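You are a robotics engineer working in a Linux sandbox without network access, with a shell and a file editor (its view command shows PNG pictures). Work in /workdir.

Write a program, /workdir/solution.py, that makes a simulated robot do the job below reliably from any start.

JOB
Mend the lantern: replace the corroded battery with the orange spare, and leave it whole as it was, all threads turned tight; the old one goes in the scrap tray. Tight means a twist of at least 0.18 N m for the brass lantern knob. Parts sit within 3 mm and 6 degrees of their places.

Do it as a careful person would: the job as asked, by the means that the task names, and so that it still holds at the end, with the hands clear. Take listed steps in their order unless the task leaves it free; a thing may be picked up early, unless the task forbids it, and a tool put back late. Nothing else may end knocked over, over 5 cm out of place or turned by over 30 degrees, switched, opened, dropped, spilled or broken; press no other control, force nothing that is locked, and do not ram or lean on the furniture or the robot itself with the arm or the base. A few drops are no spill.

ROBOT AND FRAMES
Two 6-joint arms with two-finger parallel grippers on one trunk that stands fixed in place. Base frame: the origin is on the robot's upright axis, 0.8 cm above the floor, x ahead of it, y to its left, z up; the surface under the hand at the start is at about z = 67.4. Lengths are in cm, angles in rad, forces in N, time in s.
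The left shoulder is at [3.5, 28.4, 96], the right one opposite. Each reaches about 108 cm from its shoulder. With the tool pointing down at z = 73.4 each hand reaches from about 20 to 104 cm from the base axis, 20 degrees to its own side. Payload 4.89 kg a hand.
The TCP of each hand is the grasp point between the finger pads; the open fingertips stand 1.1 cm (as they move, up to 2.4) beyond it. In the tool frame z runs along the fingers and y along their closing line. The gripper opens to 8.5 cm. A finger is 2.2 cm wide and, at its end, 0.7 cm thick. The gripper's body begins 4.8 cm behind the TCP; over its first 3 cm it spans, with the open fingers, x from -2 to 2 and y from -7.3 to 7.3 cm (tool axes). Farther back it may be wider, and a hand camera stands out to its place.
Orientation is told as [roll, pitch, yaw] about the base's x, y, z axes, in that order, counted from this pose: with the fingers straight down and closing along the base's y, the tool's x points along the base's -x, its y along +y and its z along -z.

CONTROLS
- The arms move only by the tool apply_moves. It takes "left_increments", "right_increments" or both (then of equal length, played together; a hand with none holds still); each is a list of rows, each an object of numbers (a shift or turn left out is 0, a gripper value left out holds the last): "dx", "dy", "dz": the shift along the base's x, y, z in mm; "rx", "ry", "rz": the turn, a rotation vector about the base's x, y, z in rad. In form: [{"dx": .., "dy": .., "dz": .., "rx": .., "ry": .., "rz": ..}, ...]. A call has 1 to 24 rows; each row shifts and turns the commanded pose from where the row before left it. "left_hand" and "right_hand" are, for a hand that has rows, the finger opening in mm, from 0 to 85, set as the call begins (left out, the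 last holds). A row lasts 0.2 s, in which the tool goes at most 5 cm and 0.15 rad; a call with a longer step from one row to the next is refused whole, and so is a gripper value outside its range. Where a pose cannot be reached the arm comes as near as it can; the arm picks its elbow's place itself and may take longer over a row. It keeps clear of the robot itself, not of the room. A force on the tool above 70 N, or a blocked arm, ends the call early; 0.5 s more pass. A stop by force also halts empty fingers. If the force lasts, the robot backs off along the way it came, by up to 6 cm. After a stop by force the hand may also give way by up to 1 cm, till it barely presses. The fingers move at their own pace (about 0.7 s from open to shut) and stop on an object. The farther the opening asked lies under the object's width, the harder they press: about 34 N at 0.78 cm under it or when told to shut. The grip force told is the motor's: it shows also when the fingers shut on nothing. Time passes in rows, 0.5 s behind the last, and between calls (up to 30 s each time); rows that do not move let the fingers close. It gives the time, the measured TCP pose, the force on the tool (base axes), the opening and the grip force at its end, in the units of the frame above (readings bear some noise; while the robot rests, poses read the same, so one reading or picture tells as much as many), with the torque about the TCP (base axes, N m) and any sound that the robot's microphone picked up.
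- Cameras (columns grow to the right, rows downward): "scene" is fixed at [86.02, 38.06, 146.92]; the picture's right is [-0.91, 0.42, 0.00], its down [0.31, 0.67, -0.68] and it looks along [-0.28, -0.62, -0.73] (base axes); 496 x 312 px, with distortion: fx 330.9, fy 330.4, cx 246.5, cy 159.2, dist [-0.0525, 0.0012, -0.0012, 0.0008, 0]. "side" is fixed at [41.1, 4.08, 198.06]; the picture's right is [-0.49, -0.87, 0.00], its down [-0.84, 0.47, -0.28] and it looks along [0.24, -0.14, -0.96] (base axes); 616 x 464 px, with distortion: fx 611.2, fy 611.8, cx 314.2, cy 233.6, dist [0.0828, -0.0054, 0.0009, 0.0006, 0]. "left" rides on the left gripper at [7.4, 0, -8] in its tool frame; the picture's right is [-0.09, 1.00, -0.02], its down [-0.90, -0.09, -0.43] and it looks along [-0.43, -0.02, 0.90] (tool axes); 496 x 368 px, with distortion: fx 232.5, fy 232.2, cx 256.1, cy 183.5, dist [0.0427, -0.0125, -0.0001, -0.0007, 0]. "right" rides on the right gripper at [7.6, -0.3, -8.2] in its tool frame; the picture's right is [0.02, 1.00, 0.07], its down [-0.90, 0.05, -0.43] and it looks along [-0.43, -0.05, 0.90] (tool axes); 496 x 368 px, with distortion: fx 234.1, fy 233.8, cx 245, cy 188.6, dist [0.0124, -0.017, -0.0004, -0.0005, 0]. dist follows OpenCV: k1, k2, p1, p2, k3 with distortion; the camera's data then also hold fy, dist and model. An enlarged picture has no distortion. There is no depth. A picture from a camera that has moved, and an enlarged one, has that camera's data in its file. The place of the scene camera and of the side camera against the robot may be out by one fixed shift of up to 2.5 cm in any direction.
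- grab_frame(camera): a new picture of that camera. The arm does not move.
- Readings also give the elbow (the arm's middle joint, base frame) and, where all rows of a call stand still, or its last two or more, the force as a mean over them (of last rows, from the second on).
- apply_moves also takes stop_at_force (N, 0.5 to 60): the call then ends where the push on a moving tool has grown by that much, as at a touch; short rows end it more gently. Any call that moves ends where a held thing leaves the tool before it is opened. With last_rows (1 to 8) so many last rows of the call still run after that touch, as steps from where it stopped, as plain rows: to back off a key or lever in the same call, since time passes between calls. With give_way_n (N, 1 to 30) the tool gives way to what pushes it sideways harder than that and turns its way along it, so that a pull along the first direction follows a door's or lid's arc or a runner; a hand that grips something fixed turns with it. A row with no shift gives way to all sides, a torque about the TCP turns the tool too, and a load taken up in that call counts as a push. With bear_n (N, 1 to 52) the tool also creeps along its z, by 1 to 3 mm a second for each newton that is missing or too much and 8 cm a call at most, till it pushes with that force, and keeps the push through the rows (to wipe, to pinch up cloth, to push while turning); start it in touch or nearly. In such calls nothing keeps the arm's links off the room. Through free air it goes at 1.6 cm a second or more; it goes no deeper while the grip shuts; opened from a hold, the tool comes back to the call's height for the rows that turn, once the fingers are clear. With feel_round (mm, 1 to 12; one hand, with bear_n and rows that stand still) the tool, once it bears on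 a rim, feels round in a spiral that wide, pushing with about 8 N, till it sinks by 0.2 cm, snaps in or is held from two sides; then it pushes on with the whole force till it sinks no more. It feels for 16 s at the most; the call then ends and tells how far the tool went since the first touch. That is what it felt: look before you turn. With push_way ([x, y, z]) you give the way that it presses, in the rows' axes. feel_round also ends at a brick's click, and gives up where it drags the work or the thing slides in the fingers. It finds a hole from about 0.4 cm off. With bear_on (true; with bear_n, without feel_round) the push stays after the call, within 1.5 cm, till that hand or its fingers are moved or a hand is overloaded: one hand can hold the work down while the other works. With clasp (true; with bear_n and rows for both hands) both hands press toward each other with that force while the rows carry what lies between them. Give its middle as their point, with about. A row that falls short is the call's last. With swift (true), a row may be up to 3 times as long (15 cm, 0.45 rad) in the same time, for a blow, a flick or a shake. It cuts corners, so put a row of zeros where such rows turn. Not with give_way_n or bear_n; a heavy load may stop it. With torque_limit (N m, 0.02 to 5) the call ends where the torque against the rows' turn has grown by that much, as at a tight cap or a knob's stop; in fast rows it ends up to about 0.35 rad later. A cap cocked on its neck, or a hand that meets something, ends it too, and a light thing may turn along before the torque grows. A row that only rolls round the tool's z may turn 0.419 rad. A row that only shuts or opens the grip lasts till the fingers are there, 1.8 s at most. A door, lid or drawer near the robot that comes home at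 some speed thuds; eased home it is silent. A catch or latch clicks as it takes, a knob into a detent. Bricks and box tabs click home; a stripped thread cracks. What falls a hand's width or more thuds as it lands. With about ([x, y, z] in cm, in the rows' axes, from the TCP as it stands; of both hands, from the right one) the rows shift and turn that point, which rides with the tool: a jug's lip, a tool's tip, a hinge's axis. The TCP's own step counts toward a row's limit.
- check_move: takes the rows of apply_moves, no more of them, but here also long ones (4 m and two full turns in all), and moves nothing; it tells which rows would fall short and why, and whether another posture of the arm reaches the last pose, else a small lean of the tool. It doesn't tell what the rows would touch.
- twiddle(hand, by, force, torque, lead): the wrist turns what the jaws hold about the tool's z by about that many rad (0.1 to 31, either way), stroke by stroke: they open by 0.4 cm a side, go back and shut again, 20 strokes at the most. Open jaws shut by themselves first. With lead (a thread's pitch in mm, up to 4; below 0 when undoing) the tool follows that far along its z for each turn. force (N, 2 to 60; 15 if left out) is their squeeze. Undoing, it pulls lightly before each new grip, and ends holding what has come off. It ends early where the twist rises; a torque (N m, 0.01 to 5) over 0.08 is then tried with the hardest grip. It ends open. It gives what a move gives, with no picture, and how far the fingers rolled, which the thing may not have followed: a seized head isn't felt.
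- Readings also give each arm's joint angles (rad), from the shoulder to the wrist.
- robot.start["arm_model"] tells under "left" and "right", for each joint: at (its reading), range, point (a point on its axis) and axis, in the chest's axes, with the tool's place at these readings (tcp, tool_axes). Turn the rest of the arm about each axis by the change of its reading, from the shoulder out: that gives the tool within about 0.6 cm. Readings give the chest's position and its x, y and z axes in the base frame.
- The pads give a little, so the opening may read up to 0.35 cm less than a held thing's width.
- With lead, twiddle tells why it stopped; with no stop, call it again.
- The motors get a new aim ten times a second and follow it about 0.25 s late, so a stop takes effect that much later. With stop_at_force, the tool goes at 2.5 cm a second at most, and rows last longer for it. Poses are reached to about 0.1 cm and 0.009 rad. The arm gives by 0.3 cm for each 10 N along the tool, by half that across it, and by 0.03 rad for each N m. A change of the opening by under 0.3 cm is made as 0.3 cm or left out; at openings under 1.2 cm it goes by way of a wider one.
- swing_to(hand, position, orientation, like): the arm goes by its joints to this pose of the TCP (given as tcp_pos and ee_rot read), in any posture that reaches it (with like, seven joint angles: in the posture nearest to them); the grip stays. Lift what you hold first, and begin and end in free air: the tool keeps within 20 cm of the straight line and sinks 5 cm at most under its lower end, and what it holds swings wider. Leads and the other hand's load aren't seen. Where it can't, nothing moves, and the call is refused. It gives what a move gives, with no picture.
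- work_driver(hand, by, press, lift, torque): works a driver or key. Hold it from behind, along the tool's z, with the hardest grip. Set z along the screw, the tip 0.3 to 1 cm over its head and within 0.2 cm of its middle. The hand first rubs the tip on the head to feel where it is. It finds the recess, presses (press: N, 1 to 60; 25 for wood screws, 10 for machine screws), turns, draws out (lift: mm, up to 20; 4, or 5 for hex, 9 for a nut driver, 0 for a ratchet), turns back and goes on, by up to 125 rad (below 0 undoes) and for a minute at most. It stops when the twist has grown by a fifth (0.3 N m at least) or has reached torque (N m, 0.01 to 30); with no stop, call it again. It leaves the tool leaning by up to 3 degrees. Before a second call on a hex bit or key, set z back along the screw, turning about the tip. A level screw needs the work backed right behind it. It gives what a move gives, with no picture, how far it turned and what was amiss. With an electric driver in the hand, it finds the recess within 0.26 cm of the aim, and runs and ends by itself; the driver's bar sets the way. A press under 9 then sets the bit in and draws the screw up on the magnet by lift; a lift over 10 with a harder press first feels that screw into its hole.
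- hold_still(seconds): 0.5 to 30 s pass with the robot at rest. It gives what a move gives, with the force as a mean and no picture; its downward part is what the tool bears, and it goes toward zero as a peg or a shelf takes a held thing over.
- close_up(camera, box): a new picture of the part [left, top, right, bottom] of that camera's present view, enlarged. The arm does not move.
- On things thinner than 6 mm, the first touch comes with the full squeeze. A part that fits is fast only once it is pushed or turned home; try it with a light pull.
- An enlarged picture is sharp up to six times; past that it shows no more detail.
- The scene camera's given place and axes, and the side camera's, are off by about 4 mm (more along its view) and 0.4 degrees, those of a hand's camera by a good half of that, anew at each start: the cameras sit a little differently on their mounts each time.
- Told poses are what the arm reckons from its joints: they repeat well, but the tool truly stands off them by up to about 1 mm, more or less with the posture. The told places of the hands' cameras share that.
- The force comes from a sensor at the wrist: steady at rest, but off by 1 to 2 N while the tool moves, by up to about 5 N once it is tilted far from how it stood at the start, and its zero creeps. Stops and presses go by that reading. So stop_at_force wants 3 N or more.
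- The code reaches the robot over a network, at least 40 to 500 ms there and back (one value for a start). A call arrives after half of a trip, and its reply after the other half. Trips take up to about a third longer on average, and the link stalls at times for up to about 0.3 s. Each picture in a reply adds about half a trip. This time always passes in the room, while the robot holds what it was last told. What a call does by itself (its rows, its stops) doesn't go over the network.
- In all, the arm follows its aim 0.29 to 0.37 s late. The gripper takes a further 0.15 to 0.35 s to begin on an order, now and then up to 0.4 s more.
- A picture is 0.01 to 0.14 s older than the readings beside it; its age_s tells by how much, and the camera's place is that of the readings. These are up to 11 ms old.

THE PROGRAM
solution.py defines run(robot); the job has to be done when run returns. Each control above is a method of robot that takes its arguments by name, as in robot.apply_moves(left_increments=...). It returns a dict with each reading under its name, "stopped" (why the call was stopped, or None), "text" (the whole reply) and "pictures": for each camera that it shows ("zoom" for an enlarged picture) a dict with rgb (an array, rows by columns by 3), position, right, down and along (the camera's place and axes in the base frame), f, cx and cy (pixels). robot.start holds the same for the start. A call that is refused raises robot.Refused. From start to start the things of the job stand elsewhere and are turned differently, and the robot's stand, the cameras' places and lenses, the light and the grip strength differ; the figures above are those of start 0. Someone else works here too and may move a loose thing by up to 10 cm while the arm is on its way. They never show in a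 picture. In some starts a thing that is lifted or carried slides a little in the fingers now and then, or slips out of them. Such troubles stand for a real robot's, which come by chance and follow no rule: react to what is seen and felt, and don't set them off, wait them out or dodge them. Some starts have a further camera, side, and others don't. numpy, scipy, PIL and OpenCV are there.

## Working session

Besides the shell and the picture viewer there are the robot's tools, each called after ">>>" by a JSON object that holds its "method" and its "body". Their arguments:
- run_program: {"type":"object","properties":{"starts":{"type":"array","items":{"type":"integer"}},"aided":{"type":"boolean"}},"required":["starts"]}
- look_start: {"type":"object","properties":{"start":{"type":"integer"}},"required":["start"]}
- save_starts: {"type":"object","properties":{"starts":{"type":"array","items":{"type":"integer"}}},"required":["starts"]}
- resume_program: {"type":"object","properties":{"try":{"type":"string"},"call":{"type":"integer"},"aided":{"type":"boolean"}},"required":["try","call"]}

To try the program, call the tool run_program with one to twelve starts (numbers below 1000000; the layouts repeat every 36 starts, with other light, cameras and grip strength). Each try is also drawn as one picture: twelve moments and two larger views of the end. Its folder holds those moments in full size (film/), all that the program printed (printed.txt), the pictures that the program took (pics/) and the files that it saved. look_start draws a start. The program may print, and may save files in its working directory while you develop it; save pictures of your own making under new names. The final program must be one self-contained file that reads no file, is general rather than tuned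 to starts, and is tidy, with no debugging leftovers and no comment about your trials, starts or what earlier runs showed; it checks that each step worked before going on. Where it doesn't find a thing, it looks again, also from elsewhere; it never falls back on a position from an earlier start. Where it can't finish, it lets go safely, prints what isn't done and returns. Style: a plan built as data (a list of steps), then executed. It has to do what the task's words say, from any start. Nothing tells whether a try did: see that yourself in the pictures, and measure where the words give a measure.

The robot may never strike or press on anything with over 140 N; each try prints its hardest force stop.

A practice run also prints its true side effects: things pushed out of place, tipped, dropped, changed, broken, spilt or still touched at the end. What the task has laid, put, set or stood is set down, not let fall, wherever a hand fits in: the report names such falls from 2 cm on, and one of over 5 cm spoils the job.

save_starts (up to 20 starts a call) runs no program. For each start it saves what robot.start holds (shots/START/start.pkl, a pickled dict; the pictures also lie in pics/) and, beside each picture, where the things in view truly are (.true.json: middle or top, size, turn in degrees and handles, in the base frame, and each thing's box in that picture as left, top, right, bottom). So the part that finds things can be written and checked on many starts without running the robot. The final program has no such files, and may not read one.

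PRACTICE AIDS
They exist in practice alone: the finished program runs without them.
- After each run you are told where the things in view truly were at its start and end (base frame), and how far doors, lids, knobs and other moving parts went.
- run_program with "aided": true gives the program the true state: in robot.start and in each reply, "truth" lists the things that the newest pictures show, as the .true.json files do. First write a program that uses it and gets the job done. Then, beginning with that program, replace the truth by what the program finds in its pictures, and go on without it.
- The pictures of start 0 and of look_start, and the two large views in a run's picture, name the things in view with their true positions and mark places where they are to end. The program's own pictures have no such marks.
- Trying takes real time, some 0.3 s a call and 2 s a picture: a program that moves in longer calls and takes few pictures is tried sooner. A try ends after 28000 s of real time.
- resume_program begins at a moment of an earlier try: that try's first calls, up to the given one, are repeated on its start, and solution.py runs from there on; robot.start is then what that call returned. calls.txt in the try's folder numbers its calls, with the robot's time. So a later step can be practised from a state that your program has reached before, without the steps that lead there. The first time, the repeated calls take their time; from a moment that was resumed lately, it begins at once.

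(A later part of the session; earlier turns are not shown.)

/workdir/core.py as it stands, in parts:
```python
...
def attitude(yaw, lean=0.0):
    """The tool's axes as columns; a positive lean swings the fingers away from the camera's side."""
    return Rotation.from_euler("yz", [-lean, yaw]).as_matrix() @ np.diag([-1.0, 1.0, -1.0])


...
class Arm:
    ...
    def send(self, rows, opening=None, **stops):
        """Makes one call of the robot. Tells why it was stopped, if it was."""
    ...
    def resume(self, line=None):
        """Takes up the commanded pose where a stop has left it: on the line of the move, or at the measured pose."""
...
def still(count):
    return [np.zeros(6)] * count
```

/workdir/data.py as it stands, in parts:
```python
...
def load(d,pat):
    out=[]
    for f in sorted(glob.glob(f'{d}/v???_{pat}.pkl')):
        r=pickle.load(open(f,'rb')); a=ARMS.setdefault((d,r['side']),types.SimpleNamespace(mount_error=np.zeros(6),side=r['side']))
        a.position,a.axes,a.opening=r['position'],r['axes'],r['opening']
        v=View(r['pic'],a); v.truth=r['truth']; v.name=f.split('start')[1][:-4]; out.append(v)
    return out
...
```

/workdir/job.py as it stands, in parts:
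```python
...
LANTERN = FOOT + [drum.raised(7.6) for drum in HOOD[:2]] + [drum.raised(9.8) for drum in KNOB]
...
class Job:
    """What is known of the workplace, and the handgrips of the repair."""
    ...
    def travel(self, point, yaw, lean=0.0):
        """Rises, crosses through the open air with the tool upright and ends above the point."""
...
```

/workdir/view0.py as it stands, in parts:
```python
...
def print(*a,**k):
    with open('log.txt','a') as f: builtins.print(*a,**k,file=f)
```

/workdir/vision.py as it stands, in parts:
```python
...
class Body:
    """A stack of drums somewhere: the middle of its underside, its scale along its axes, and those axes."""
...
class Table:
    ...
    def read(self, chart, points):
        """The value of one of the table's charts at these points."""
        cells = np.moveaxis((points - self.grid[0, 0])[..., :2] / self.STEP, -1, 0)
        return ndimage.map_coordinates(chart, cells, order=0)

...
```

```bash
cd /workdir && cat inj5.py && cat dev.py && grep -n "LAID" runs/034_start6*/log.txt; ls runs/034_start61
```

```text
# ---- practice only: lays the knob or a cell against the lantern's foot
_seen=set(); _nh=Job.note_held
def _note(self,part,body):
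    _nh(self,part,body)
    if part.name in('hood','globe') or part.name in _seen or self.arm is not self.worker: return
    _seen.add(part.name)
    rng=np.random.default_rng(int(1000*sum(self.arm.robot.start['left_tcp_pos']))+len(_seen))
    for _ in range(80):
        yaw=self.arm.bearing(self.lantern.base)+rng.uniform(-2.7,2.7)
        spot=self.lantern.base+(self.lantern.radius+self.hold.radius+0.4)*rng.choice([-1,1])*heading(yaw+np.pi/2)+(0.0 if part.is_cell else 0.9)*UP
        if self.table.read(self.table.inset,spot[None])[0]<6: continue
        st=self.stance(self.arm,self.resting_on(spot),[self.upright_lean-(0.85 if part.is_cell else 1.15)],self.standing()[1:],yaw,np.array([yaw]))
        if st: break
    else: return
    self.travel(*st); self.arm.feel_down(st[0][2]+.1,force=7,pace=.4); self.let_go(gap=0.5); part.body=self.hold.resting(at_height(spot,self.lantern.base[2]))
    raise Trouble('LAID '+part.name)
Job.note_held=_note


# ---- development hooks
import builtins, pickle, traceback, functools
_T={}; _C=[0,0]; _D=[0]
def _log(*a):
    with open('log.txt','a') as f: builtins.print(' '*_D[0]+' '.join(str(x) for x in a),file=f)
def _s(x):
    if isinstance(x,Part): return x.name
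    if isinstance(x,Body): return 'B%s%s'%(x.base.round(2),'' if x.axis[2]>.999 else x.axis.round(2))
    if isinstance(x,Arm): return x.side
    if isinstance(x,View): return 'v%d'%x.n
    if isinstance(x,(tuple,list)): return '('+','.join(_s(y) for y in x[:4])+')'
    if isinstance(x,np.ndarray): return str(x.round(2))
    if isinstance(x,(float,np.floating)): return '%.2f'%x
    return str(x)
class _Spy:
    def __init__(s,r): s.r=r; s.start=r.start; s.Refused=r.Refused
    def __getattr__(s,n):
        def f(**k):
            rep=getattr(s.r,n)(**k); _C[1]+=1
            for t in rep.get('truth',[]): _T[t['name']]=t
            if n=='apply_moves':
                h='left' if 'left_increments' in k else 'right'
                extra=[l[:16]+l[28:70] if l.startswith('stopped in') else l[:110] for l in rep['text'].split('\n') if not l.startswith(('left','right','chest','clock'))]
                _log('.',_C[1],rep['clock'],h[0],rep[h+'_tcp_pos'],rep[h+'_ee_rot'][1:],'F',rep[h+'_ft_force'],'T',rep[h+'_wrist_torque'][2],'w',rep[h+'_gripper_width'],*extra)
            return rep
        return f
_vi=View.__init__
def _vinit(self,pic,arm):
    _vi(self,pic,arm); self.n=_C[0]; _C[0]+=1
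    pickle.dump(dict(pic=pic,side=arm.side,position=arm.position,axes=arm.axes,opening=arm.opening,truth=dict(_T),err=arm.mount_error),open('v%03d_%s.pkl'%(self.n,_TAG[-1]),'wb'))
View.__init__=_vinit
_TAG=['x']
def _wrap(cls,n,quiet=False):
    f=getattr(cls,n)
    @functools.wraps(f)
    def g(self,*a,**k):
        if not quiet: _log('>',n,*map(_s,a)); _TAG.append(n+''.join('-'+x.name[:3] for x in a if isinstance(x,Part)))
        _D[0]+=1
        try: r=f(self,*a,**k)
        except Trouble as e: _log('!!',n,e); raise
        finally:
            _D[0]-=1
            if not quiet: _TAG.pop()
        if r is not None and not (quiet and _TAG[-1].endswith(('_lantern','_helper')) and a[1]>1) and not (n=='best_near' and _TAG[-1].startswith('confirm')): _log('<',n,*(map(_s,a) if quiet else ()),'=',_s(r))
        if n in('find_table','survey'): _log('EDGE',np.degrees(np.arctan2(*self.table.inward[1::-1])).round(1),_s(self.table.front),_s(self.table.z))
        if n=='gauge_helper': _log('HELPER',self.arm.mount_error.round(3))
        if n in('measure_lantern','feel_lantern'): _log('LANTERN',_s(self.lantern),self.lantern.scale.round(3),self.arm.mount_error.round(3),'table',_s(self.table.z))
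        if n=='confirm' and r:
            t=_T.get({'knob':'brass lantern knob','hood':'solar lantern hood','globe':'clear lantern globe','spare':'orange spare'}.get(a[0].name,'corroded battery'),{})
            _log('FOUND',_s(a[0].body.middle),_s(a[0].body.axis),'true',t.get('centre'),t.get('tilt'))
        if n=='note_held': _log('HOLD',_s(self.hold),self.upright_lean)
        return r
    setattr(cls,n,g)
for _n in 'pull_clear find_table survey gauge_helper measure_lantern find_spare unscrew put_aside scrap refit screw_down tighten inspect search confirm seen_seated find_foot grasp set_down lower recover sight_tray sink take note_held feel_lantern draw_near put_back carry_lantern reach_knob run_down sight_knob'.split(): _wrap(Job,_n)
for _n in 'grip_stance tray_stance'.split(): _wrap(Job,_n,True)
_wrap(Arm,'venture'); _wrap(Body,'best_near',True); _wrap(Table,'find_tray',True)
_lp=likely_places
def likely_places(*a):
    for r in _lp(*a):
        if r[0]>.2 or not(_TAG[-1].startswith('confirm') and any(t.startswith('search') for t in _TAG)): _log('likely',_s(r))
        yield r
PLAN=[(w,getattr(Job,f.__name__),n) for w,f,n in PLAN]
_run=run
def run(robot):
    try: _run(_Spy(robot))
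    except Exception: builtins.print(traceback.format_exc()[-700:])
runs/034_start61/log.txt:118: !! unscrew LAID knob
runs/034_start65/log.txt:116: !! unscrew LAID knob
calls.txt
film
film.png
log.txt
pics
printed.txt
solution.py
v000_find_table.pkl
v001_find_table.pkl
v002_find_table.pkl
v003_survey.pkl
v004_survey.pkl
v005_survey.pkl
v006_survey.pkl
v007_survey.pkl
v008_survey.pkl
v009_survey.pkl
v010_survey.pkl
v011_measure_lantern.pkl
v012_measure_lantern.pkl
v013_measure_lantern.pkl
v014_measure_lantern.pkl
v015_measure_lantern.pkl
v016_find_foot.pkl
v017_gauge_helper.pkl
v018_gauge_helper.pkl
v019_gauge_helper.pkl
v020_confirm-spa.pkl
v021_confirm-spa.pkl
v022_find_foot.pkl
```

```bash
cd /workdir && sed -n 104,132p runs/034_start61/log.txt | cut -c1-260; echo; sed -n 104,128p runs/034_start65/log.txt | cut -c1-260; tail -30 runs/034_start61/calls.txt | cut -c1-250
```

```text
 . 86 232.3 r [87.32, -23.34, 79.31] [-0.002, 2.838] F [0.8, 0.2, -5.4] T -0.01 w 2.08
 . 87 233.4 r [87.32, -23.34, 79.31] [-0.002, 2.838] F [-0.2, 0.1, 0.0] T -0.01 w 2.08
 . 88 237.9 r [87.34, -23.36, 79.32] [0.0, -2.721] F [0.1, 0.3, 0.5] T -0.01 w 3.36
 . 89 242.7 r [87.35, -23.32, 79.39] [0.002, 2.838] F [-1.0, 1.8, 7.1] T -0.02 w 2.04
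 . 90 244.2 r [87.3, -23.33, 79.66] [0.0, 2.838] F [0.2, 0.3, -0.3] T -0.01 w 2.04
 . 91 245.7 r [87.29, -23.34, 79.94] [0.0, 2.838] F [0.2, 0.1, -0.4] T 0.0 w 2.04
 . 92 247.1 r [87.29, -23.33, 80.29] [0.0, 2.838] F [0.4, 0.1, -0.5] T -0.02 w 2.04
 . 93 248.6 r [87.31, -23.35, 80.92] [0.0, 2.838] F [0.6, 0.3, -0.1] T -0.01 w 2.04
 > note_held knob B[ 87.31 -23.35  78.19]
 HOLD B[-0.    0.    2.73][ 0.  0. -1.] -0.0
 . 94 253.1 r [81.25, -23.8, 81.87] [1.152, 1.925] F [2.6, 0.7, 2.2] T -0.27 w 2.04
 . 95 258.8 r [81.26, -23.86, 72.46] [1.15, 1.929] F [2.3, 0.8, 2.2] T -0.24 w 2.04
 . 96 260.9 r [81.27, -23.86, 70.16] [1.15, 1.928] F [2.7, 0.4, 2.2] T -0.27 w 2.04
 . 97 263.4 r [81.23, -23.8, 81.43] [1.148, 1.928] F [2.3, 0.6, 2.0] T -0.25 w 2.52
 !! unscrew LAID knob
> recover
 . 98 264.8 r [81.22, -23.79, 81.46] [1.15, 1.929] F [2.3, 0.8, 2.2] T -0.24 w 2.52
 . 99 266.3 r [81.22, -23.79, 81.47] [1.15, 1.929] F [2.3, 0.8, 2.0] T -0.25 w 3.92
> unscrew knob
> put_aside knob
 > take knob
  < grip_stance knob right = ([ 81.85 -25.43  69.76],0.32,0.00)
  < grip_stance knob right = ([ 81.85 -25.43  69.76],0.32,0.00)
  < grip_stance knob left = ([ 81.13 -25.2   69.91],-0.31,0.50)
  < grip_stance knob right = ([ 81.85 -25.43  69.76],0.32,0.00)
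  < grip_stance knob right = ([ 81.85 -25.43  69.76],0.32,0.00)
  > confirm knob (B[ 81.85 -25.43  67.09]) 0.32
   . 100 268.9 r [91.34, -33.0, 79.94] [0.866, 0.401] F [75.3, -16.7, 5.9] T -3.4 w 6.24 stops so far: 1, the hardest at 651 N stopped in row 1): the force on the tool passed its limit 
   !! confirm stopped in row 1 (right hand): the force on the tool passed its limit at 651 N (the readings are from after the stop); the commanded pose is now the measured one

 . 84 207.6 l [78.43, 3.4, 78.67] [-0.004, 2.452] F [-2.0, 2.7, 5.5] T -0.01 w 2.03
 . 85 209.0 l [78.38, 3.38, 78.88] [-0.004, 2.454] F [-0.6, 2.1, -0.8] T -0.01 w 2.03
 . 86 210.4 l [78.4, 3.34, 79.18] [-0.004, 2.454] F [-0.1, 0.2, -0.6] T -0.02 w 2.03
 . 87 211.8 l [78.4, 3.38, 79.55] [-0.004, 2.454] F [-0.1, 0.2, -0.6] T -0.01 w 2.03
 . 88 213.2 l [78.39, 3.35, 80.15] [-0.004, 2.454] F [-0.3, 0.1, -0.9] T -0.01 w 2.03
 > note_held knob B[78.38  3.37 77.55]
 HOLD B[-0.01 -0.    2.6 ][ 0.  0. -1.] -0.0
 . 89 218.8 l [72.85, 5.99, 81.16] [0.763, -2.29] F [-1.1, -0.3, -2.3] T -0.03 w 2.03
 . 90 220.2 l [72.92, 6.07, 81.1] [1.15, -2.28] F [-1.8, -0.7, -3.4] T -0.06 w 2.03
 . 91 225.8 l [72.91, 6.06, 71.48] [1.151, -2.281] F [-1.6, -0.7, -2.6] T -0.03 w 2.03
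 . 92 227.6 l [72.9, 6.05, 69.51] [1.151, -2.281] F [-2.3, -0.4, -2.4] T -0.11 w 2.03
 . 93 230.2 l [72.87, 6.02, 80.8] [1.148, -2.281] F [-1.7, -0.8, -3.0] T -0.04 w 2.55
 !! unscrew LAID knob
> recover
 . 94 231.6 l [72.87, 6.01, 80.78] [1.15, -2.281] F [-2.2, -0.6, -3.0] T -0.11 w 2.55
 . 95 233.2 l [72.87, 6.01, 80.78] [1.15, -2.281] F [-1.8, -0.8, -3.1] T -0.05 w 3.95
> unscrew knob
> put_aside knob
 > take knob
  < grip_stance knob left = ([73.94  7.25 69.19],-0.72,0.00)
  < grip_stance knob left = ([73.94  7.25 69.19],-0.72,0.00)
  < grip_stance knob left = ([73.94  7.25 69.19],-0.72,0.00)
  < grip_stance knob right = ([73.51  7.58 69.34],-0.65,0.35)
  < grip_stance knob left = ([73.94  7.25 69.19],-0.72,0.00)
  > confirm knob (B[73.94  7.25 66.52]) -0.72
82 220.5 s apply_moves
83 221.6 s apply_moves
84 226.0 s apply_moves
85 230.9 s apply_moves
86 232.3 s apply_moves
87 233.4 s apply_moves
88 237.9 s apply_moves
89 242.7 s apply_moves
90 244.2 s apply_moves
91 245.7 s apply_moves
92 247.1 s apply_moves
93 248.6 s apply_moves
94 253.1 s apply_moves
95 258.8 s apply_moves
96 260.9 s apply_moves
97 263.4 s apply_moves
98 264.8 s apply_moves
99 266.3 s apply_moves
100 268.9 s apply_moves
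101 269.8 s apply_moves
102 271.3 s apply_moves
103 272.6 s apply_moves
104 274.5 s apply_moves
105 277.0 s apply_moves
106 278.5 s apply_moves
107 281.1 s apply_moves
108 282.2 s apply_moves
109 283.3 s apply_moves
110 284.4 s apply_moves
111 285.5 s apply_moves
```

View /workdir/runs/034_start61/film.png

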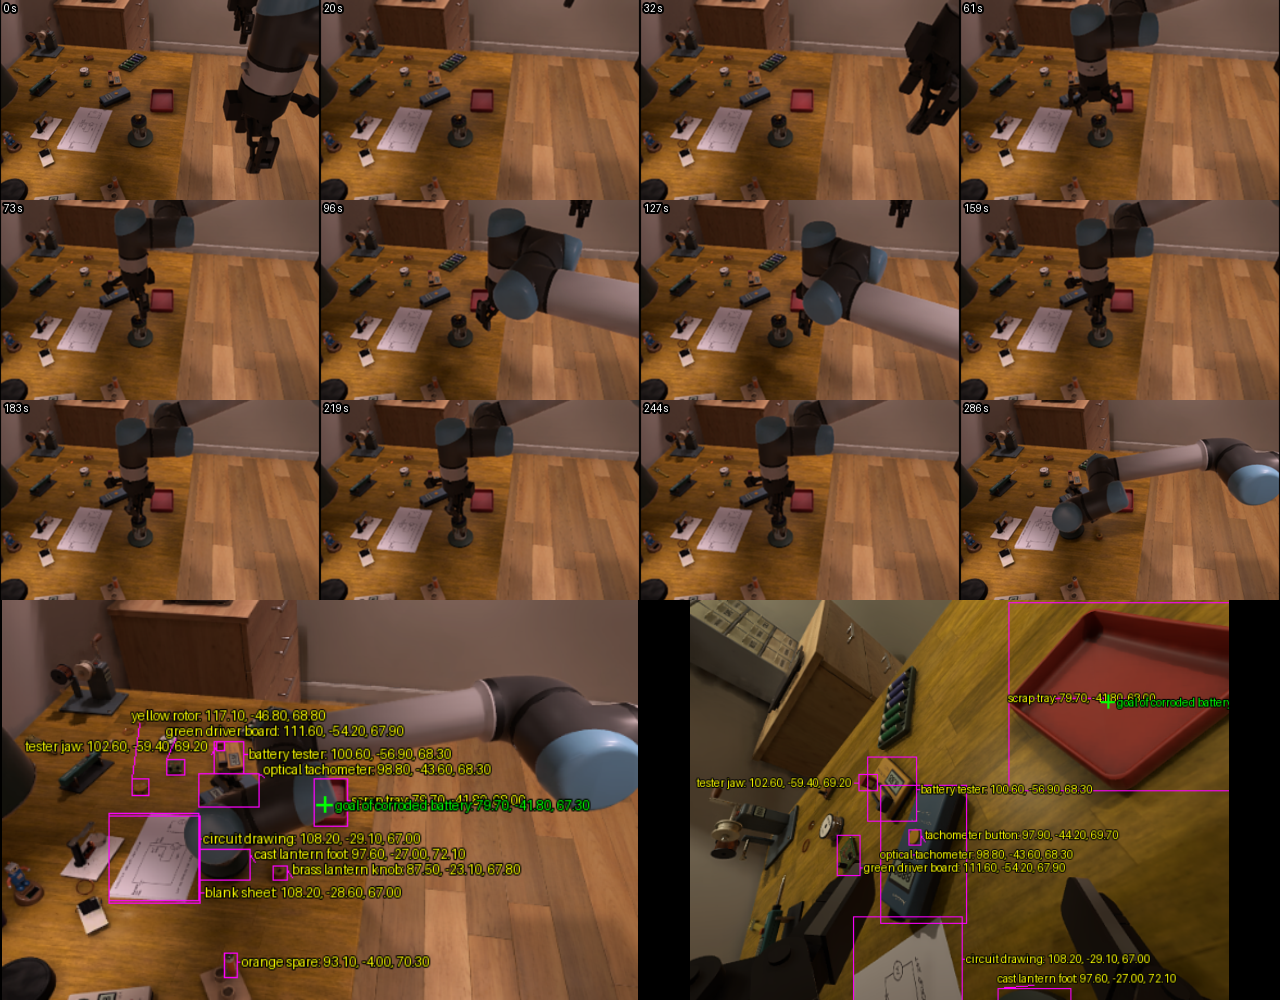

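```bash
cd /workdir && sed -n 129,140p runs/034_start65/log.txt | cut -c1-300; echo; sed -n 132,145p runs/034_start61/log.txt | cut -c1-300; python3 - <<'E'
import pickle,glob
s=pickle.load(open(sorted(glob.glob('shots/*/start.pkl'))[0],'rb'))
for k,v in s['arm_model']['right'].items(): print(k,v)
E
```

```text
   . 96 235.7 l [86.83, 12.01, 79.39] [0.852, -0.667] F [57.6, 24.0, 16.2] T 1.73 w 5.72 the left forearm leant on something, up to 132 N stops so far: 1, the hardest at 675 N stopped in row 1: the force on the tool passed its limit a
   !! confirm stopped in row 1 (left hand): the force on the tool passed its limit at 675 N (the readings are from after the stop); the commanded pose is now the measured one
  !! take stopped in row 1 (left hand): the force on the tool passed its limit at 675 N (the readings are from after the stop); the commanded pose is now the measured one
 !! put_aside stopped in row 1 (left hand): the force on the tool passed its limit at 675 N (the readings are from after the stop); the commanded pose is now the measured one
> recover
 . 97 238.3 l [87.82, 12.23, 78.06] [0.794, -0.635] F [16.7, 3.6, -2.8] T 0.52 w 5.8 stops so far: 1, the hardest at 675 N
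 . 98 241.7 l [86.89, 11.74, 79.18] [0.848, -0.669] F [-1.3, -1.1, -2.0] T -0.05 w 7.2 stops so far: 1, the hardest at 675 N
 !! recover the left arm fell short of its aim
> recover
 . 99 243.1 l [86.88, 11.76, 79.14] [0.85, -0.668] F [-1.1, -0.9, -2.7] T -0.03 w 7.2 stops so far: 1, the hardest at 675 N
 . 100 244.7 l [86.8, 11.77, 79.18] [0.845, -0.67] F [-1.1, -1.2, -1.7] T -0.04 w 8.53 stops so far: 1, the hardest at 675 N
 !! recover the left arm fell short of its aim

   !! confirm stopped in row 1 (right hand): the force on the tool passed its limit at 651 N (the readings are from after the stop); the commanded pose is now the measured one
  !! take stopped in row 1 (right hand): the force on the tool passed its limit at 651 N (the readings are from after the stop); the commanded pose is now the measured one
 !! put_aside stopped in row 1 (right hand): the force on the tool passed its limit at 651 N (the readings are from after the stop); the commanded pose is now the measured one
> recover
 . 101 269.8 r [92.02, -33.94, 79.66] [0.717, 0.367] F [10.0, -1.3, 10.1] T -0.79 w 6.44 stops so far: 2, the hardest at 651 N stopped in row 1): the force on the tool passed its limit 
 !! recover stopped in row 1 (right hand): the force on the tool passed its limit at 134 N (the readings are from after the stop); the commanded pose is now the measured one
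> recover
 . 102 271.3 r [91.65, -33.61, 79.74] [0.74, 0.379] F [12.9, -2.5, -17.9] T -0.79 w 6.24 stops so far: 2, the hardest at 651 N
 . 103 272.6 r [92.96, -33.79, 75.2] [0.659, 0.353] F [10.7, 3.9, -3.9] T -1.2 w 7.4 the right forearm leant on something, up to 211 N hardest press of base, trunk or arm so far: 204 N stops so far: 3, the hardest at 651 N stopped in row 1): the force on the tool passed its limit 
 !! recover stopped in row 1 (right hand): the force on the tool passed its limit at 197 N (the readings are from after the stop); the commanded pose is now the measured one
> recover
 . 104 274.5 r [93.36, -33.46, 74.91] [0.618, 0.356] F [6.9, -1.7, 1.2] T -0.46 w 6.72 the right forearm leant on something, up to 433 N hardest press of base, trunk or arm so far: 204 N stops so far: 3, the hardest at 651 N
 . 105 277.0 r [93.79, -33.42, 74.86] [0.577, 0.349] F [6.6, 0.5, -2.0] T -0.61 w 8.12 the right forearm leant on something, up to 49 N hardest press of base, trunk or arm so far: 204 N stops so far: 3, the hardest at 651 N
 !! recover the right arm fell short of its aim
at [-0.26634, 0.02758, 0.0, 1.7572, 1.78442, 1.57045, -0.26686]
range [[-2.96706, 2.96706], [-1.65806, 1.95477], [0.0, 0.0], [0.03491, 2.86234], [-1.15192, 4.76475], [-2.96706, 2.96706], [-3.05433, 3.05433]]
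point [[6.0, -42.0, 0.0], [9.63, -28.69, 0.0], [9.63, -28.69, 0.0], [7.31, -41.63, 42.48], [44.27, -51.71, 34.16], [47.61, -39.46, 34.16], [57.26, -42.09, 24.16]]
axis [[0.0, 0.0, 1.0], [0.2631, 0.9648, 0.0], [0.0, 0.0, 0.0], [0.2631, 0.9648, 0.0], [-0.2631, -0.9648, 0.0], [-0.9648, 0.2631, 0.0003], [-0.0002, 0.0004, -1.0]]
slides [False, False, False, False, False, False, False]
tcp [57.25, -42.08, 9.95]
tool_axes [[-1.0, -0.0005, 0.0002], [-0.0005, 1.0, 0.0004], [-0.0002, 0.0004, -1.0]]
```

```bash
cd /workdir && cat > e2.py <<'E'


def run(robot):
    s=robot.start
    for side in ('left','right'):
        print(side,s[side+'_tcp_pos'],s[side+'_ee_rot'],s[side+'_joint angles'])
    side=max(('left','right'),key=lambda h:abs(s[h+'_ee_rot'][1]))
    print(list(s.keys()))
    print(s['text'])
    import pickle
    pickle.dump({k:v for k,v in s.items() if k!='pictures'},open('st.pkl','wb'))
    yaw=s[side+'_ee_rot'][2]
    ax=Rotation.from_matrix(attitude(yaw,0.0)@attitude(yaw,-1.15).T).as_rotvec()
    rows=[dict(rx=ax[0]/9,ry=ax[1]/9,rz=ax[2]/9)]*9
    for n in (1,3,9):
        print(n,robot.check_move(**{side+'_increments':rows[:n]})['text'])
    for n in range(9):
        r=robot.apply_moves(**{side+'_increments':rows[:1]})
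        print(r[side+'_tcp_pos'],r[side+'_ee_rot'],r[side+'_joint angles'],r['stopped'])
        if r['stopped']: break
E
cat core.py e2.py > solution.py
```

```text
(no output)
```

>>> {"method": "resume_program", "body": {"try": "034_start61", "call": 99}}

```text
start 61: the program ran to its end; ended at 277 s after 12 calls; force stops 0; side effects: none; picture: runs/035_start61/film.png
truly, at the start (base frame, cm): cast lantern foot middle [87.3, -23.3, 72.1], turned -34.0 degrees; clear lantern globe middle [87.3, -23.3, 71.4], turned -34.0 degrees; solar lantern hood middle [87.3, -23.3, 75.1], turned -34.0 degrees; orange spare middle [93.1, -4.0, 70.3], turned -64.0 degrees; brass lantern knob middle [87.3, -23.3, 76.9], turned 118.0 degrees; corroded battery middle [86.3, -22.7, 71.7], turned -34.0 degrees; scrap top [79.7, -41.8, 67.3], turned -92.0 degrees; scrap tray middle [79.7, -41.8, 68.0], turned -92.0 degrees; spare cell holder middle [93.9, -2.0, 68.2], turned -63.0 degrees
truly, at the end (base frame, cm): cast lantern foot middle [87.3, -23.3, 72.1], turned -27.0 degrees; clear lantern globe middle [87.3, -23.3, 71.4], turned -27.0 degrees; solar lantern hood middle [87.3, -23.3, 75.1], turned -27.0 degrees; orange spare middle [93.1, -4.0, 70.3], turned -64.0 degrees; brass lantern knob middle [81.1, -23.5, 67.8], turned 114.0 degrees; corroded battery middle [86.2, -22.8, 71.7], turned -27.0 degrees; scrap top [79.7, -41.8, 67.3], turned -92.0 degrees; scrap tray middle [79.7, -41.8, 68.0], turned -92.0 degrees; spare cell holder middle [93.9, -2.0, 68.2], turned -63.0 degrees; tachometer button middle [97.9, -44.2, 69.7], slid to -0.0 (shut 0.0, open 0.2); optical tachometer middle [98.8, -43.6, 68.3], turned -55.0 degrees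; circuit drawing middle [106.8, -28.5, 67.0], its own corners [[102.0, -17.6, 67.0], [98.8, -37.4, 67.0], [111.7, -39.5, 67.2], [114.9, -19.6, 67.0]], 100% lying open; blank sheet middle [106.9, -28.0, 67.0], its own corners [[101.8, -17.2, 67.0], [99.2, -37.1, 67.0], [112.1, -38.8, 67.0], [114.7, -18.9, 67.0]], 100% lying open; light meter power button middle [106.1, 1.1, 69.2], slid to -0.0 (shut 0.0, open 0.2); solar transmitter board middle [116.7, -14.8, 67.7], turned -149.0 degrees; light meter middle [109.2, 1.4, 68.5], turned -84.0 degrees
truly, parts that move: tachometer button slides from 0 (shut) to 2 (open) mm: -0 at the start, -0 to -0 on the way, -0 at the end; light meter power button slides from 0 (shut) to 2 (open) mm: -0 at the start, -0 to -0 on the way, -0 at the end; copper pickup ring turns from -20 (shut) to 20 (open) degrees: -1.1 at the start, -1.1 to -1.1 on the way, -1.1 at the end
left [47.99, 47.9, 98.97] [0.003, 0.0, -0.002] [-0.459, -0.143, 0.0, 2.105, 1.963, 1.574, -0.461]
right [81.21, -23.82, 81.47] [-0.005, 1.15, 1.929] [0.349, 1.059, 0.0, 1.229, 2.321, 2.721, -1.604]
['stopped', 'text', 'clock', 'left_tcp_pos', 'left_ee_rot', 'left_ft_force', 'left_mean force', 'left_wrist_torque', 'left_gripper_width', 'left_gripper_force', 'left_joint angles', 'left_elbow', 'right_tcp_pos', 'right_ee_rot', 'right_ft_force', 'right_mean force', 'right_wrist_torque', 'right_gripper_width', 'right_gripper_force', 'right_joint angles', 'right_elbow', "right joints allow a turn about the tool's z of", 'chest position', 'chest axes', 'pictures', 'arm_model']
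clock: 266.3
left_tcp_pos: [47.99, 47.9, 98.97]
left_ee_rot: [0.003, 0.0, -0.002]
left_ft_force: [0.1, -0.2, 0.0]
left_mean force: [0.04, -0.18, 0.09]
left_wrist_torque: [0.03, 0.02, 0.01]
left_gripper_width: 8.52
left_gripper_force: 0.0
left_joint angles: [-0.459, -0.143, 0.0, 2.105, 1.963, 1.574, -0.461]
left_elbow: [0.88, 38.7, 138.1]
right_tcp_pos: [81.21, -23.82, 81.47]
right_ee_rot: [-0.005, 1.15, 1.929]
right_ft_force: [2.3, 0.8, 2.0]
right_mean force: [2.36, 0.8, 2.16]
right_wrist_torque: [0.22, 0.22, -0.25]
right_gripper_width: 3.92
right_gripper_force: 0.1
right_joint angles: [0.349, 1.059, 0.0, 1.229, 2.321, 2.721, -1.604]
right_elbow: [40.59, -28.61, 116.8]
right joints allow a turn about the tool's z of: [2.269, 0.0]
chest position: [-0.01, 0.03, 95.98]
chest axes: [[1.0, 0.0, 0.0], [0.0, 1.0, 0.0], [0.0, 0.0, 1.0]]
1 every row is in reach
3 every row is in reach
9 every row is in reach
[81.25, -23.85, 81.5] [-0.002, 1.021, 1.932] [0.33, 1.014, 0.0, 1.243, 2.309, 2.592, -1.632] None
[81.25, -23.84, 81.44] [-0.012, 0.897, 1.923] [0.307, 0.974, 0.0, 1.257, 2.307, 2.466, -1.658] None
[81.21, -23.8, 81.49] [-0.005, 0.765, 1.93] [0.281, 0.935, 0.0, 1.264, 2.281, 2.332, -1.684] None
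[81.19, -23.8, 81.43] [-0.007, 0.637, 1.927] [0.25, 0.904, 0.0, 1.269, 2.262, 2.203, -1.709] None
[81.23, -23.84, 81.44] [-0.005, 0.51, 1.928] [0.215, 0.88, 0.0, 1.269, 2.234, 2.075, -1.737] None
[81.25, -23.82, 81.46] [-0.002, 0.384, 1.929] [0.18, 0.862, 0.0, 1.26, 2.196, 1.948, -1.765] None
[81.23, -23.83, 81.45] [-0.007, 0.253, 1.929] [0.14, 0.846, 0.0, 1.258, 2.168, 1.817, -1.798] None
[81.24, -23.71, 81.46] [-0.005, 0.131, 1.93] [0.103, 0.841, 0.0, 1.243, 2.121, 1.696, -1.829] None
[81.25, -23.75, 81.47] [-0.005, -0.002, 1.932] [0.063, 0.841, 0.0, 1.225, 2.072, 1.569, -1.869] None
```

```bash
cd /workdir && cat > e2.py <<'E'


def run(robot):
    job=Job(robot)
    arm=job.arm=max(job.arms,key=lambda a:abs(a.read('ee_rot')[1]))
    arm.resume(); side=arm.side
    arm.aim_axes=attitude(arm.yaw,arm.lean)
    job.lantern=Body(LANTERN,np.array([87.3,-23.3,67.09]),np.array([1,1,.93]))
    got=[]
    arm.play=lambda rows,opening=None:got.append((rows,opening))
    job.travel(np.array([81.85,-25.43,81.4]),-1.08)
    rows,op=got[0]
    print(np.array(rows).round(3),op)
    def show(t): print(t,arm.position,arm.read('ee_rot'),arm.read('joint angles'),arm.readings['stopped'],arm.readings['clock'])
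    print(robot.check_move(**{side+'_increments':[dict(zip(("dx", "dy", "dz", "rx", "ry", "rz"), map(float, row))) for row in rows]})['text'])
    arm.send(still(1),8.5); show('open')
    if not arm.readings['stopped']:
        arm.send(still(1)+rows); show('rows')
    print([l for l in arm.readings['text'].split('\n') if not l.startswith(('left_','right_','chest'))])
E
cat core.py vision.py job.py e2.py > solution.py
```

```text
(no output)
```

>>> {"method": "resume_program", "body": {"try": "034_start61", "call": 99}}

```text
start 61: the program crashed; ended at 266 s after 0 calls; force stops 0; side effects: none; picture: runs/036_start61/film.png
truly, at the start (base frame, cm): cast lantern foot middle [87.3, -23.3, 72.1], turned -34.0 degrees; clear lantern globe middle [87.3, -23.3, 71.4], turned -34.0 degrees; solar lantern hood middle [87.3, -23.3, 75.1], turned -34.0 degrees; orange spare middle [93.1, -4.0, 70.3], turned -64.0 degrees; brass lantern knob middle [87.3, -23.3, 76.9], turned 118.0 degrees; corroded battery middle [86.3, -22.7, 71.7], turned -34.0 degrees; scrap top [79.7, -41.8, 67.3], turned -92.0 degrees; scrap tray middle [79.7, -41.8, 68.0], turned -92.0 degrees; spare cell holder middle [93.9, -2.0, 68.2], turned -63.0 degrees
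truly, at the end (base frame, cm): cast lantern foot middle [87.3, -23.3, 72.1], turned -27.0 degrees; clear lantern globe middle [87.3, -23.3, 71.4], turned -27.0 degrees; solar lantern hood middle [87.3, -23.3, 75.1], turned -27.0 degrees; orange spare middle [93.1, -4.0, 70.3], turned -64.0 degrees; brass lantern knob middle [81.1, -23.5, 67.8], turned 114.0 degrees; corroded battery middle [86.2, -22.8, 71.7], turned -27.0 degrees; scrap top [79.7, -41.8, 67.3], turned -92.0 degrees; scrap tray middle [79.7, -41.8, 68.0], turned -92.0 degrees; spare cell holder middle [93.9, -2.0, 68.2], turned -63.0 degrees; tachometer button middle [97.9, -44.2, 69.7], slid to -0.0 (shut 0.0, open 0.2); optical tachometer middle [98.8, -43.6, 68.3], turned -55.0 degrees; circuit drawing middle [106.8, -28.5, 67.0], its own corners [[102.0, -17.6, 67.0], [98.8, -37.4, 67.0], [111.7, -39.5, 67.2], [114.9, -19.6, 67.0]], 100% lying open; blank sheet middle [106.9, -28.0, 67.0], its own corners [[101.8, -17.2, 67.0], [99.2, -37.1, 67.0], [112.1, -38.8, 67.0], [114.7, -18.9, 67.0]], 100% lying open; light meter power button middle [106.1, 1.1, 69.2], slid to -0.0 (shut 0.0, open 0.2); solar transmitter board middle [116.7, -14.8, 67.7], turned -149.0 degrees; light meter middle [109.2, 1.4, 68.5], turned -84.0 degrees
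truly, parts that move: tachometer button slides from 0 (shut) to 2 (open) mm: -0 at the start, -0 to -0 on the way, -0 at the end; light meter power button slides from 0 (shut) to 2 (open) mm: -0 at the start, -0 to -0 on the way, -0 at the end
Traceback (most recent call last):
  File "solution.py", line 1557, in run
    job=Job(robot)
  File "solution.py", line 737, in __init__
    self.arms = [Arm(robot, side, readings) for side in ("left", "right")]
                 ~~~^^^^^^^^^^^^^^^^^^^^^^^
  File "solution.py", line 76, in __init__
    self.lens = robot.start["pictures"][side]
                ~~~~~~~~~~~~~~~~~~~~~~~^^^^^^
KeyError: 'left'
```

```bash
cd /workdir && python3 - <<'E'
s=open('e2.py').read()
s=s.replace("    job=Job(robot)\n","    robot.start['pictures']={h:robot.grab_frame(camera=h)['pictures'][h] for h in('left','right')}\n    job=Job(robot)\n")
open('e2.py','w').write(s)
E
cat core.py vision.py job.py e2.py > solution.py
```

```text
(no output)
```

>>> {"method": "resume_program", "body": {"try": "034_start61", "call": 99}}

```text
start 61: the program ran to its end; ended at 270 s after 4 calls; force stops 1, the hardest at 650 N; side effects: gl hood on the floor; driver board was pushed out of place; the hand isn't clear of gl globe; pressed on table with the arm or base; picture: runs/037_start61/film.png
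truly, at the start (base frame, cm): cast lantern foot middle [87.3, -23.3, 72.1], turned -34.0 degrees; clear lantern globe middle [87.3, -23.3, 71.4], turned -34.0 degrees; solar lantern hood middle [87.3, -23.3, 75.1], turned -34.0 degrees; orange spare middle [93.1, -4.0, 70.3], turned -64.0 degrees; brass lantern knob middle [87.3, -23.3, 76.9], turned 118.0 degrees; corroded battery middle [86.3, -22.7, 71.7], turned -34.0 degrees; scrap top [79.7, -41.8, 67.3], turned -92.0 degrees; scrap tray middle [79.7, -41.8, 68.0], turned -92.0 degrees; spare cell holder middle [93.9, -2.0, 68.2], turned -63.0 degrees
truly, at the end (base frame, cm): cast lantern foot middle [95.5, -28.7, 72.1], turned -81.0 degrees; clear lantern globe middle [95.9, -28.6, 71.7], turned 73.0 degrees; solar lantern hood middle [116.2, -76.6, 71.3], turned -17.0 degrees; orange spare middle [93.1, -4.0, 70.3], turned -64.0 degrees; brass lantern knob middle [81.1, -23.5, 67.8], turned 114.0 degrees; corroded battery middle [105.6, -24.3, 71.2], turned -10.0 degrees; scrap top [79.7, -41.8, 67.3], turned -92.0 degrees; tachometer button middle [97.9, -44.2, 69.7], slid to -0.0 (shut 0.0, open 0.2); optical tachometer middle [98.8, -43.6, 68.3], turned -55.0 degrees; scrap tray middle [79.7, -41.8, 68.0], turned -92.0 degrees; circuit drawing middle [106.8, -28.5, 67.0], its own corners [[102.0, -17.6, 67.0], [98.8, -37.4, 67.0], [111.7, -39.5, 67.2], [114.9, -19.6, 67.0]], 100% lying open; blank sheet middle [106.9, -28.0, 67.0], its own corners [[101.8, -17.2, 67.0], [99.2, -37.1, 67.0], [112.1, -38.8, 67.0], [114.7, -18.9, 67.0]], 100% lying open; battery tester middle [100.6, -56.9, 68.3], turned -77.0 degrees; tester jaw middle [102.6, -59.4, 69.2], slid to 0.0 (shut 0.9, open 0.0); green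 driver board middle [111.6, -54.2, 67.9], turned -85.0 degrees; yellow rotor middle [117.1, -46.8, 68.8], turned -120.0 degrees
truly, parts that move: tachometer button slides from 0 (shut) to 2 (open) mm: -0 at the start, -0 to -0 on the way, -0 at the end; light meter power button slides from 0 (shut) to 2 (open) mm: -0 at the start, -0 to -0 on the way, -0 at the end; tester jaw slides from 9 (shut) to 0 (open) mm: 0 at the start, 0 to 0 on the way, 0 at the end
[[  0.      0.      0.      0.12    0.045  -0.   ]
 [  0.      0.      0.      0.12    0.045   0.   ]
 [  0.      0.      0.      0.12    0.045  -0.   ]
 [  0.      0.      0.      0.12    0.045  -0.   ]
 [  0.      0.      0.      0.12    0.045   0.   ]
 [  0.      0.      0.      0.12    0.045   0.   ]
 [  0.      0.      0.      0.12    0.045   0.   ]
 [  0.      0.      0.      0.12    0.045  -0.   ]
 [  0.      0.      0.      0.12    0.045   0.   ]
 [  0.      0.      0.      0.      0.      0.   ]
 [  6.4   -16.1    -0.292   0.      0.     -0.021]
 [  0.      0.      0.      0.      0.     -0.373]
 [  0.      0.      0.      0.      0.     -0.373]
 [  0.      0.      0.      0.      0.     -0.373]
 [  0.      0.      0.      0.      0.     -0.373]
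 [  0.      0.      0.      0.      0.     -0.373]
 [  0.      0.      0.      0.      0.     -0.373]
 [  0.      0.      0.      0.      0.     -0.373]
 [  0.      0.      0.      0.      0.     -0.373]] 8.5
every row is in reach
open [ 92.1  -35.25  85.79] [-1.381  0.82   0.376] [ 0.197  1.325  0.     0.782  2.381  3.004 -1.103] stopped in row 1 (right hand): the force on the tool passed its limit at 650 N (the readings are from after the stop); the commanded pose is now the measured one 269.6
['clock: 269.6', "right joints allow a turn about the tool's z of: [0.0, 0.0]", 'stops so far: 1, the hardest at 650 N', 'stopped in row 1 (right hand): the force on the tool passed its limit at 650 N (the readings are from after the stop); the commanded pose is now the measured one']
```

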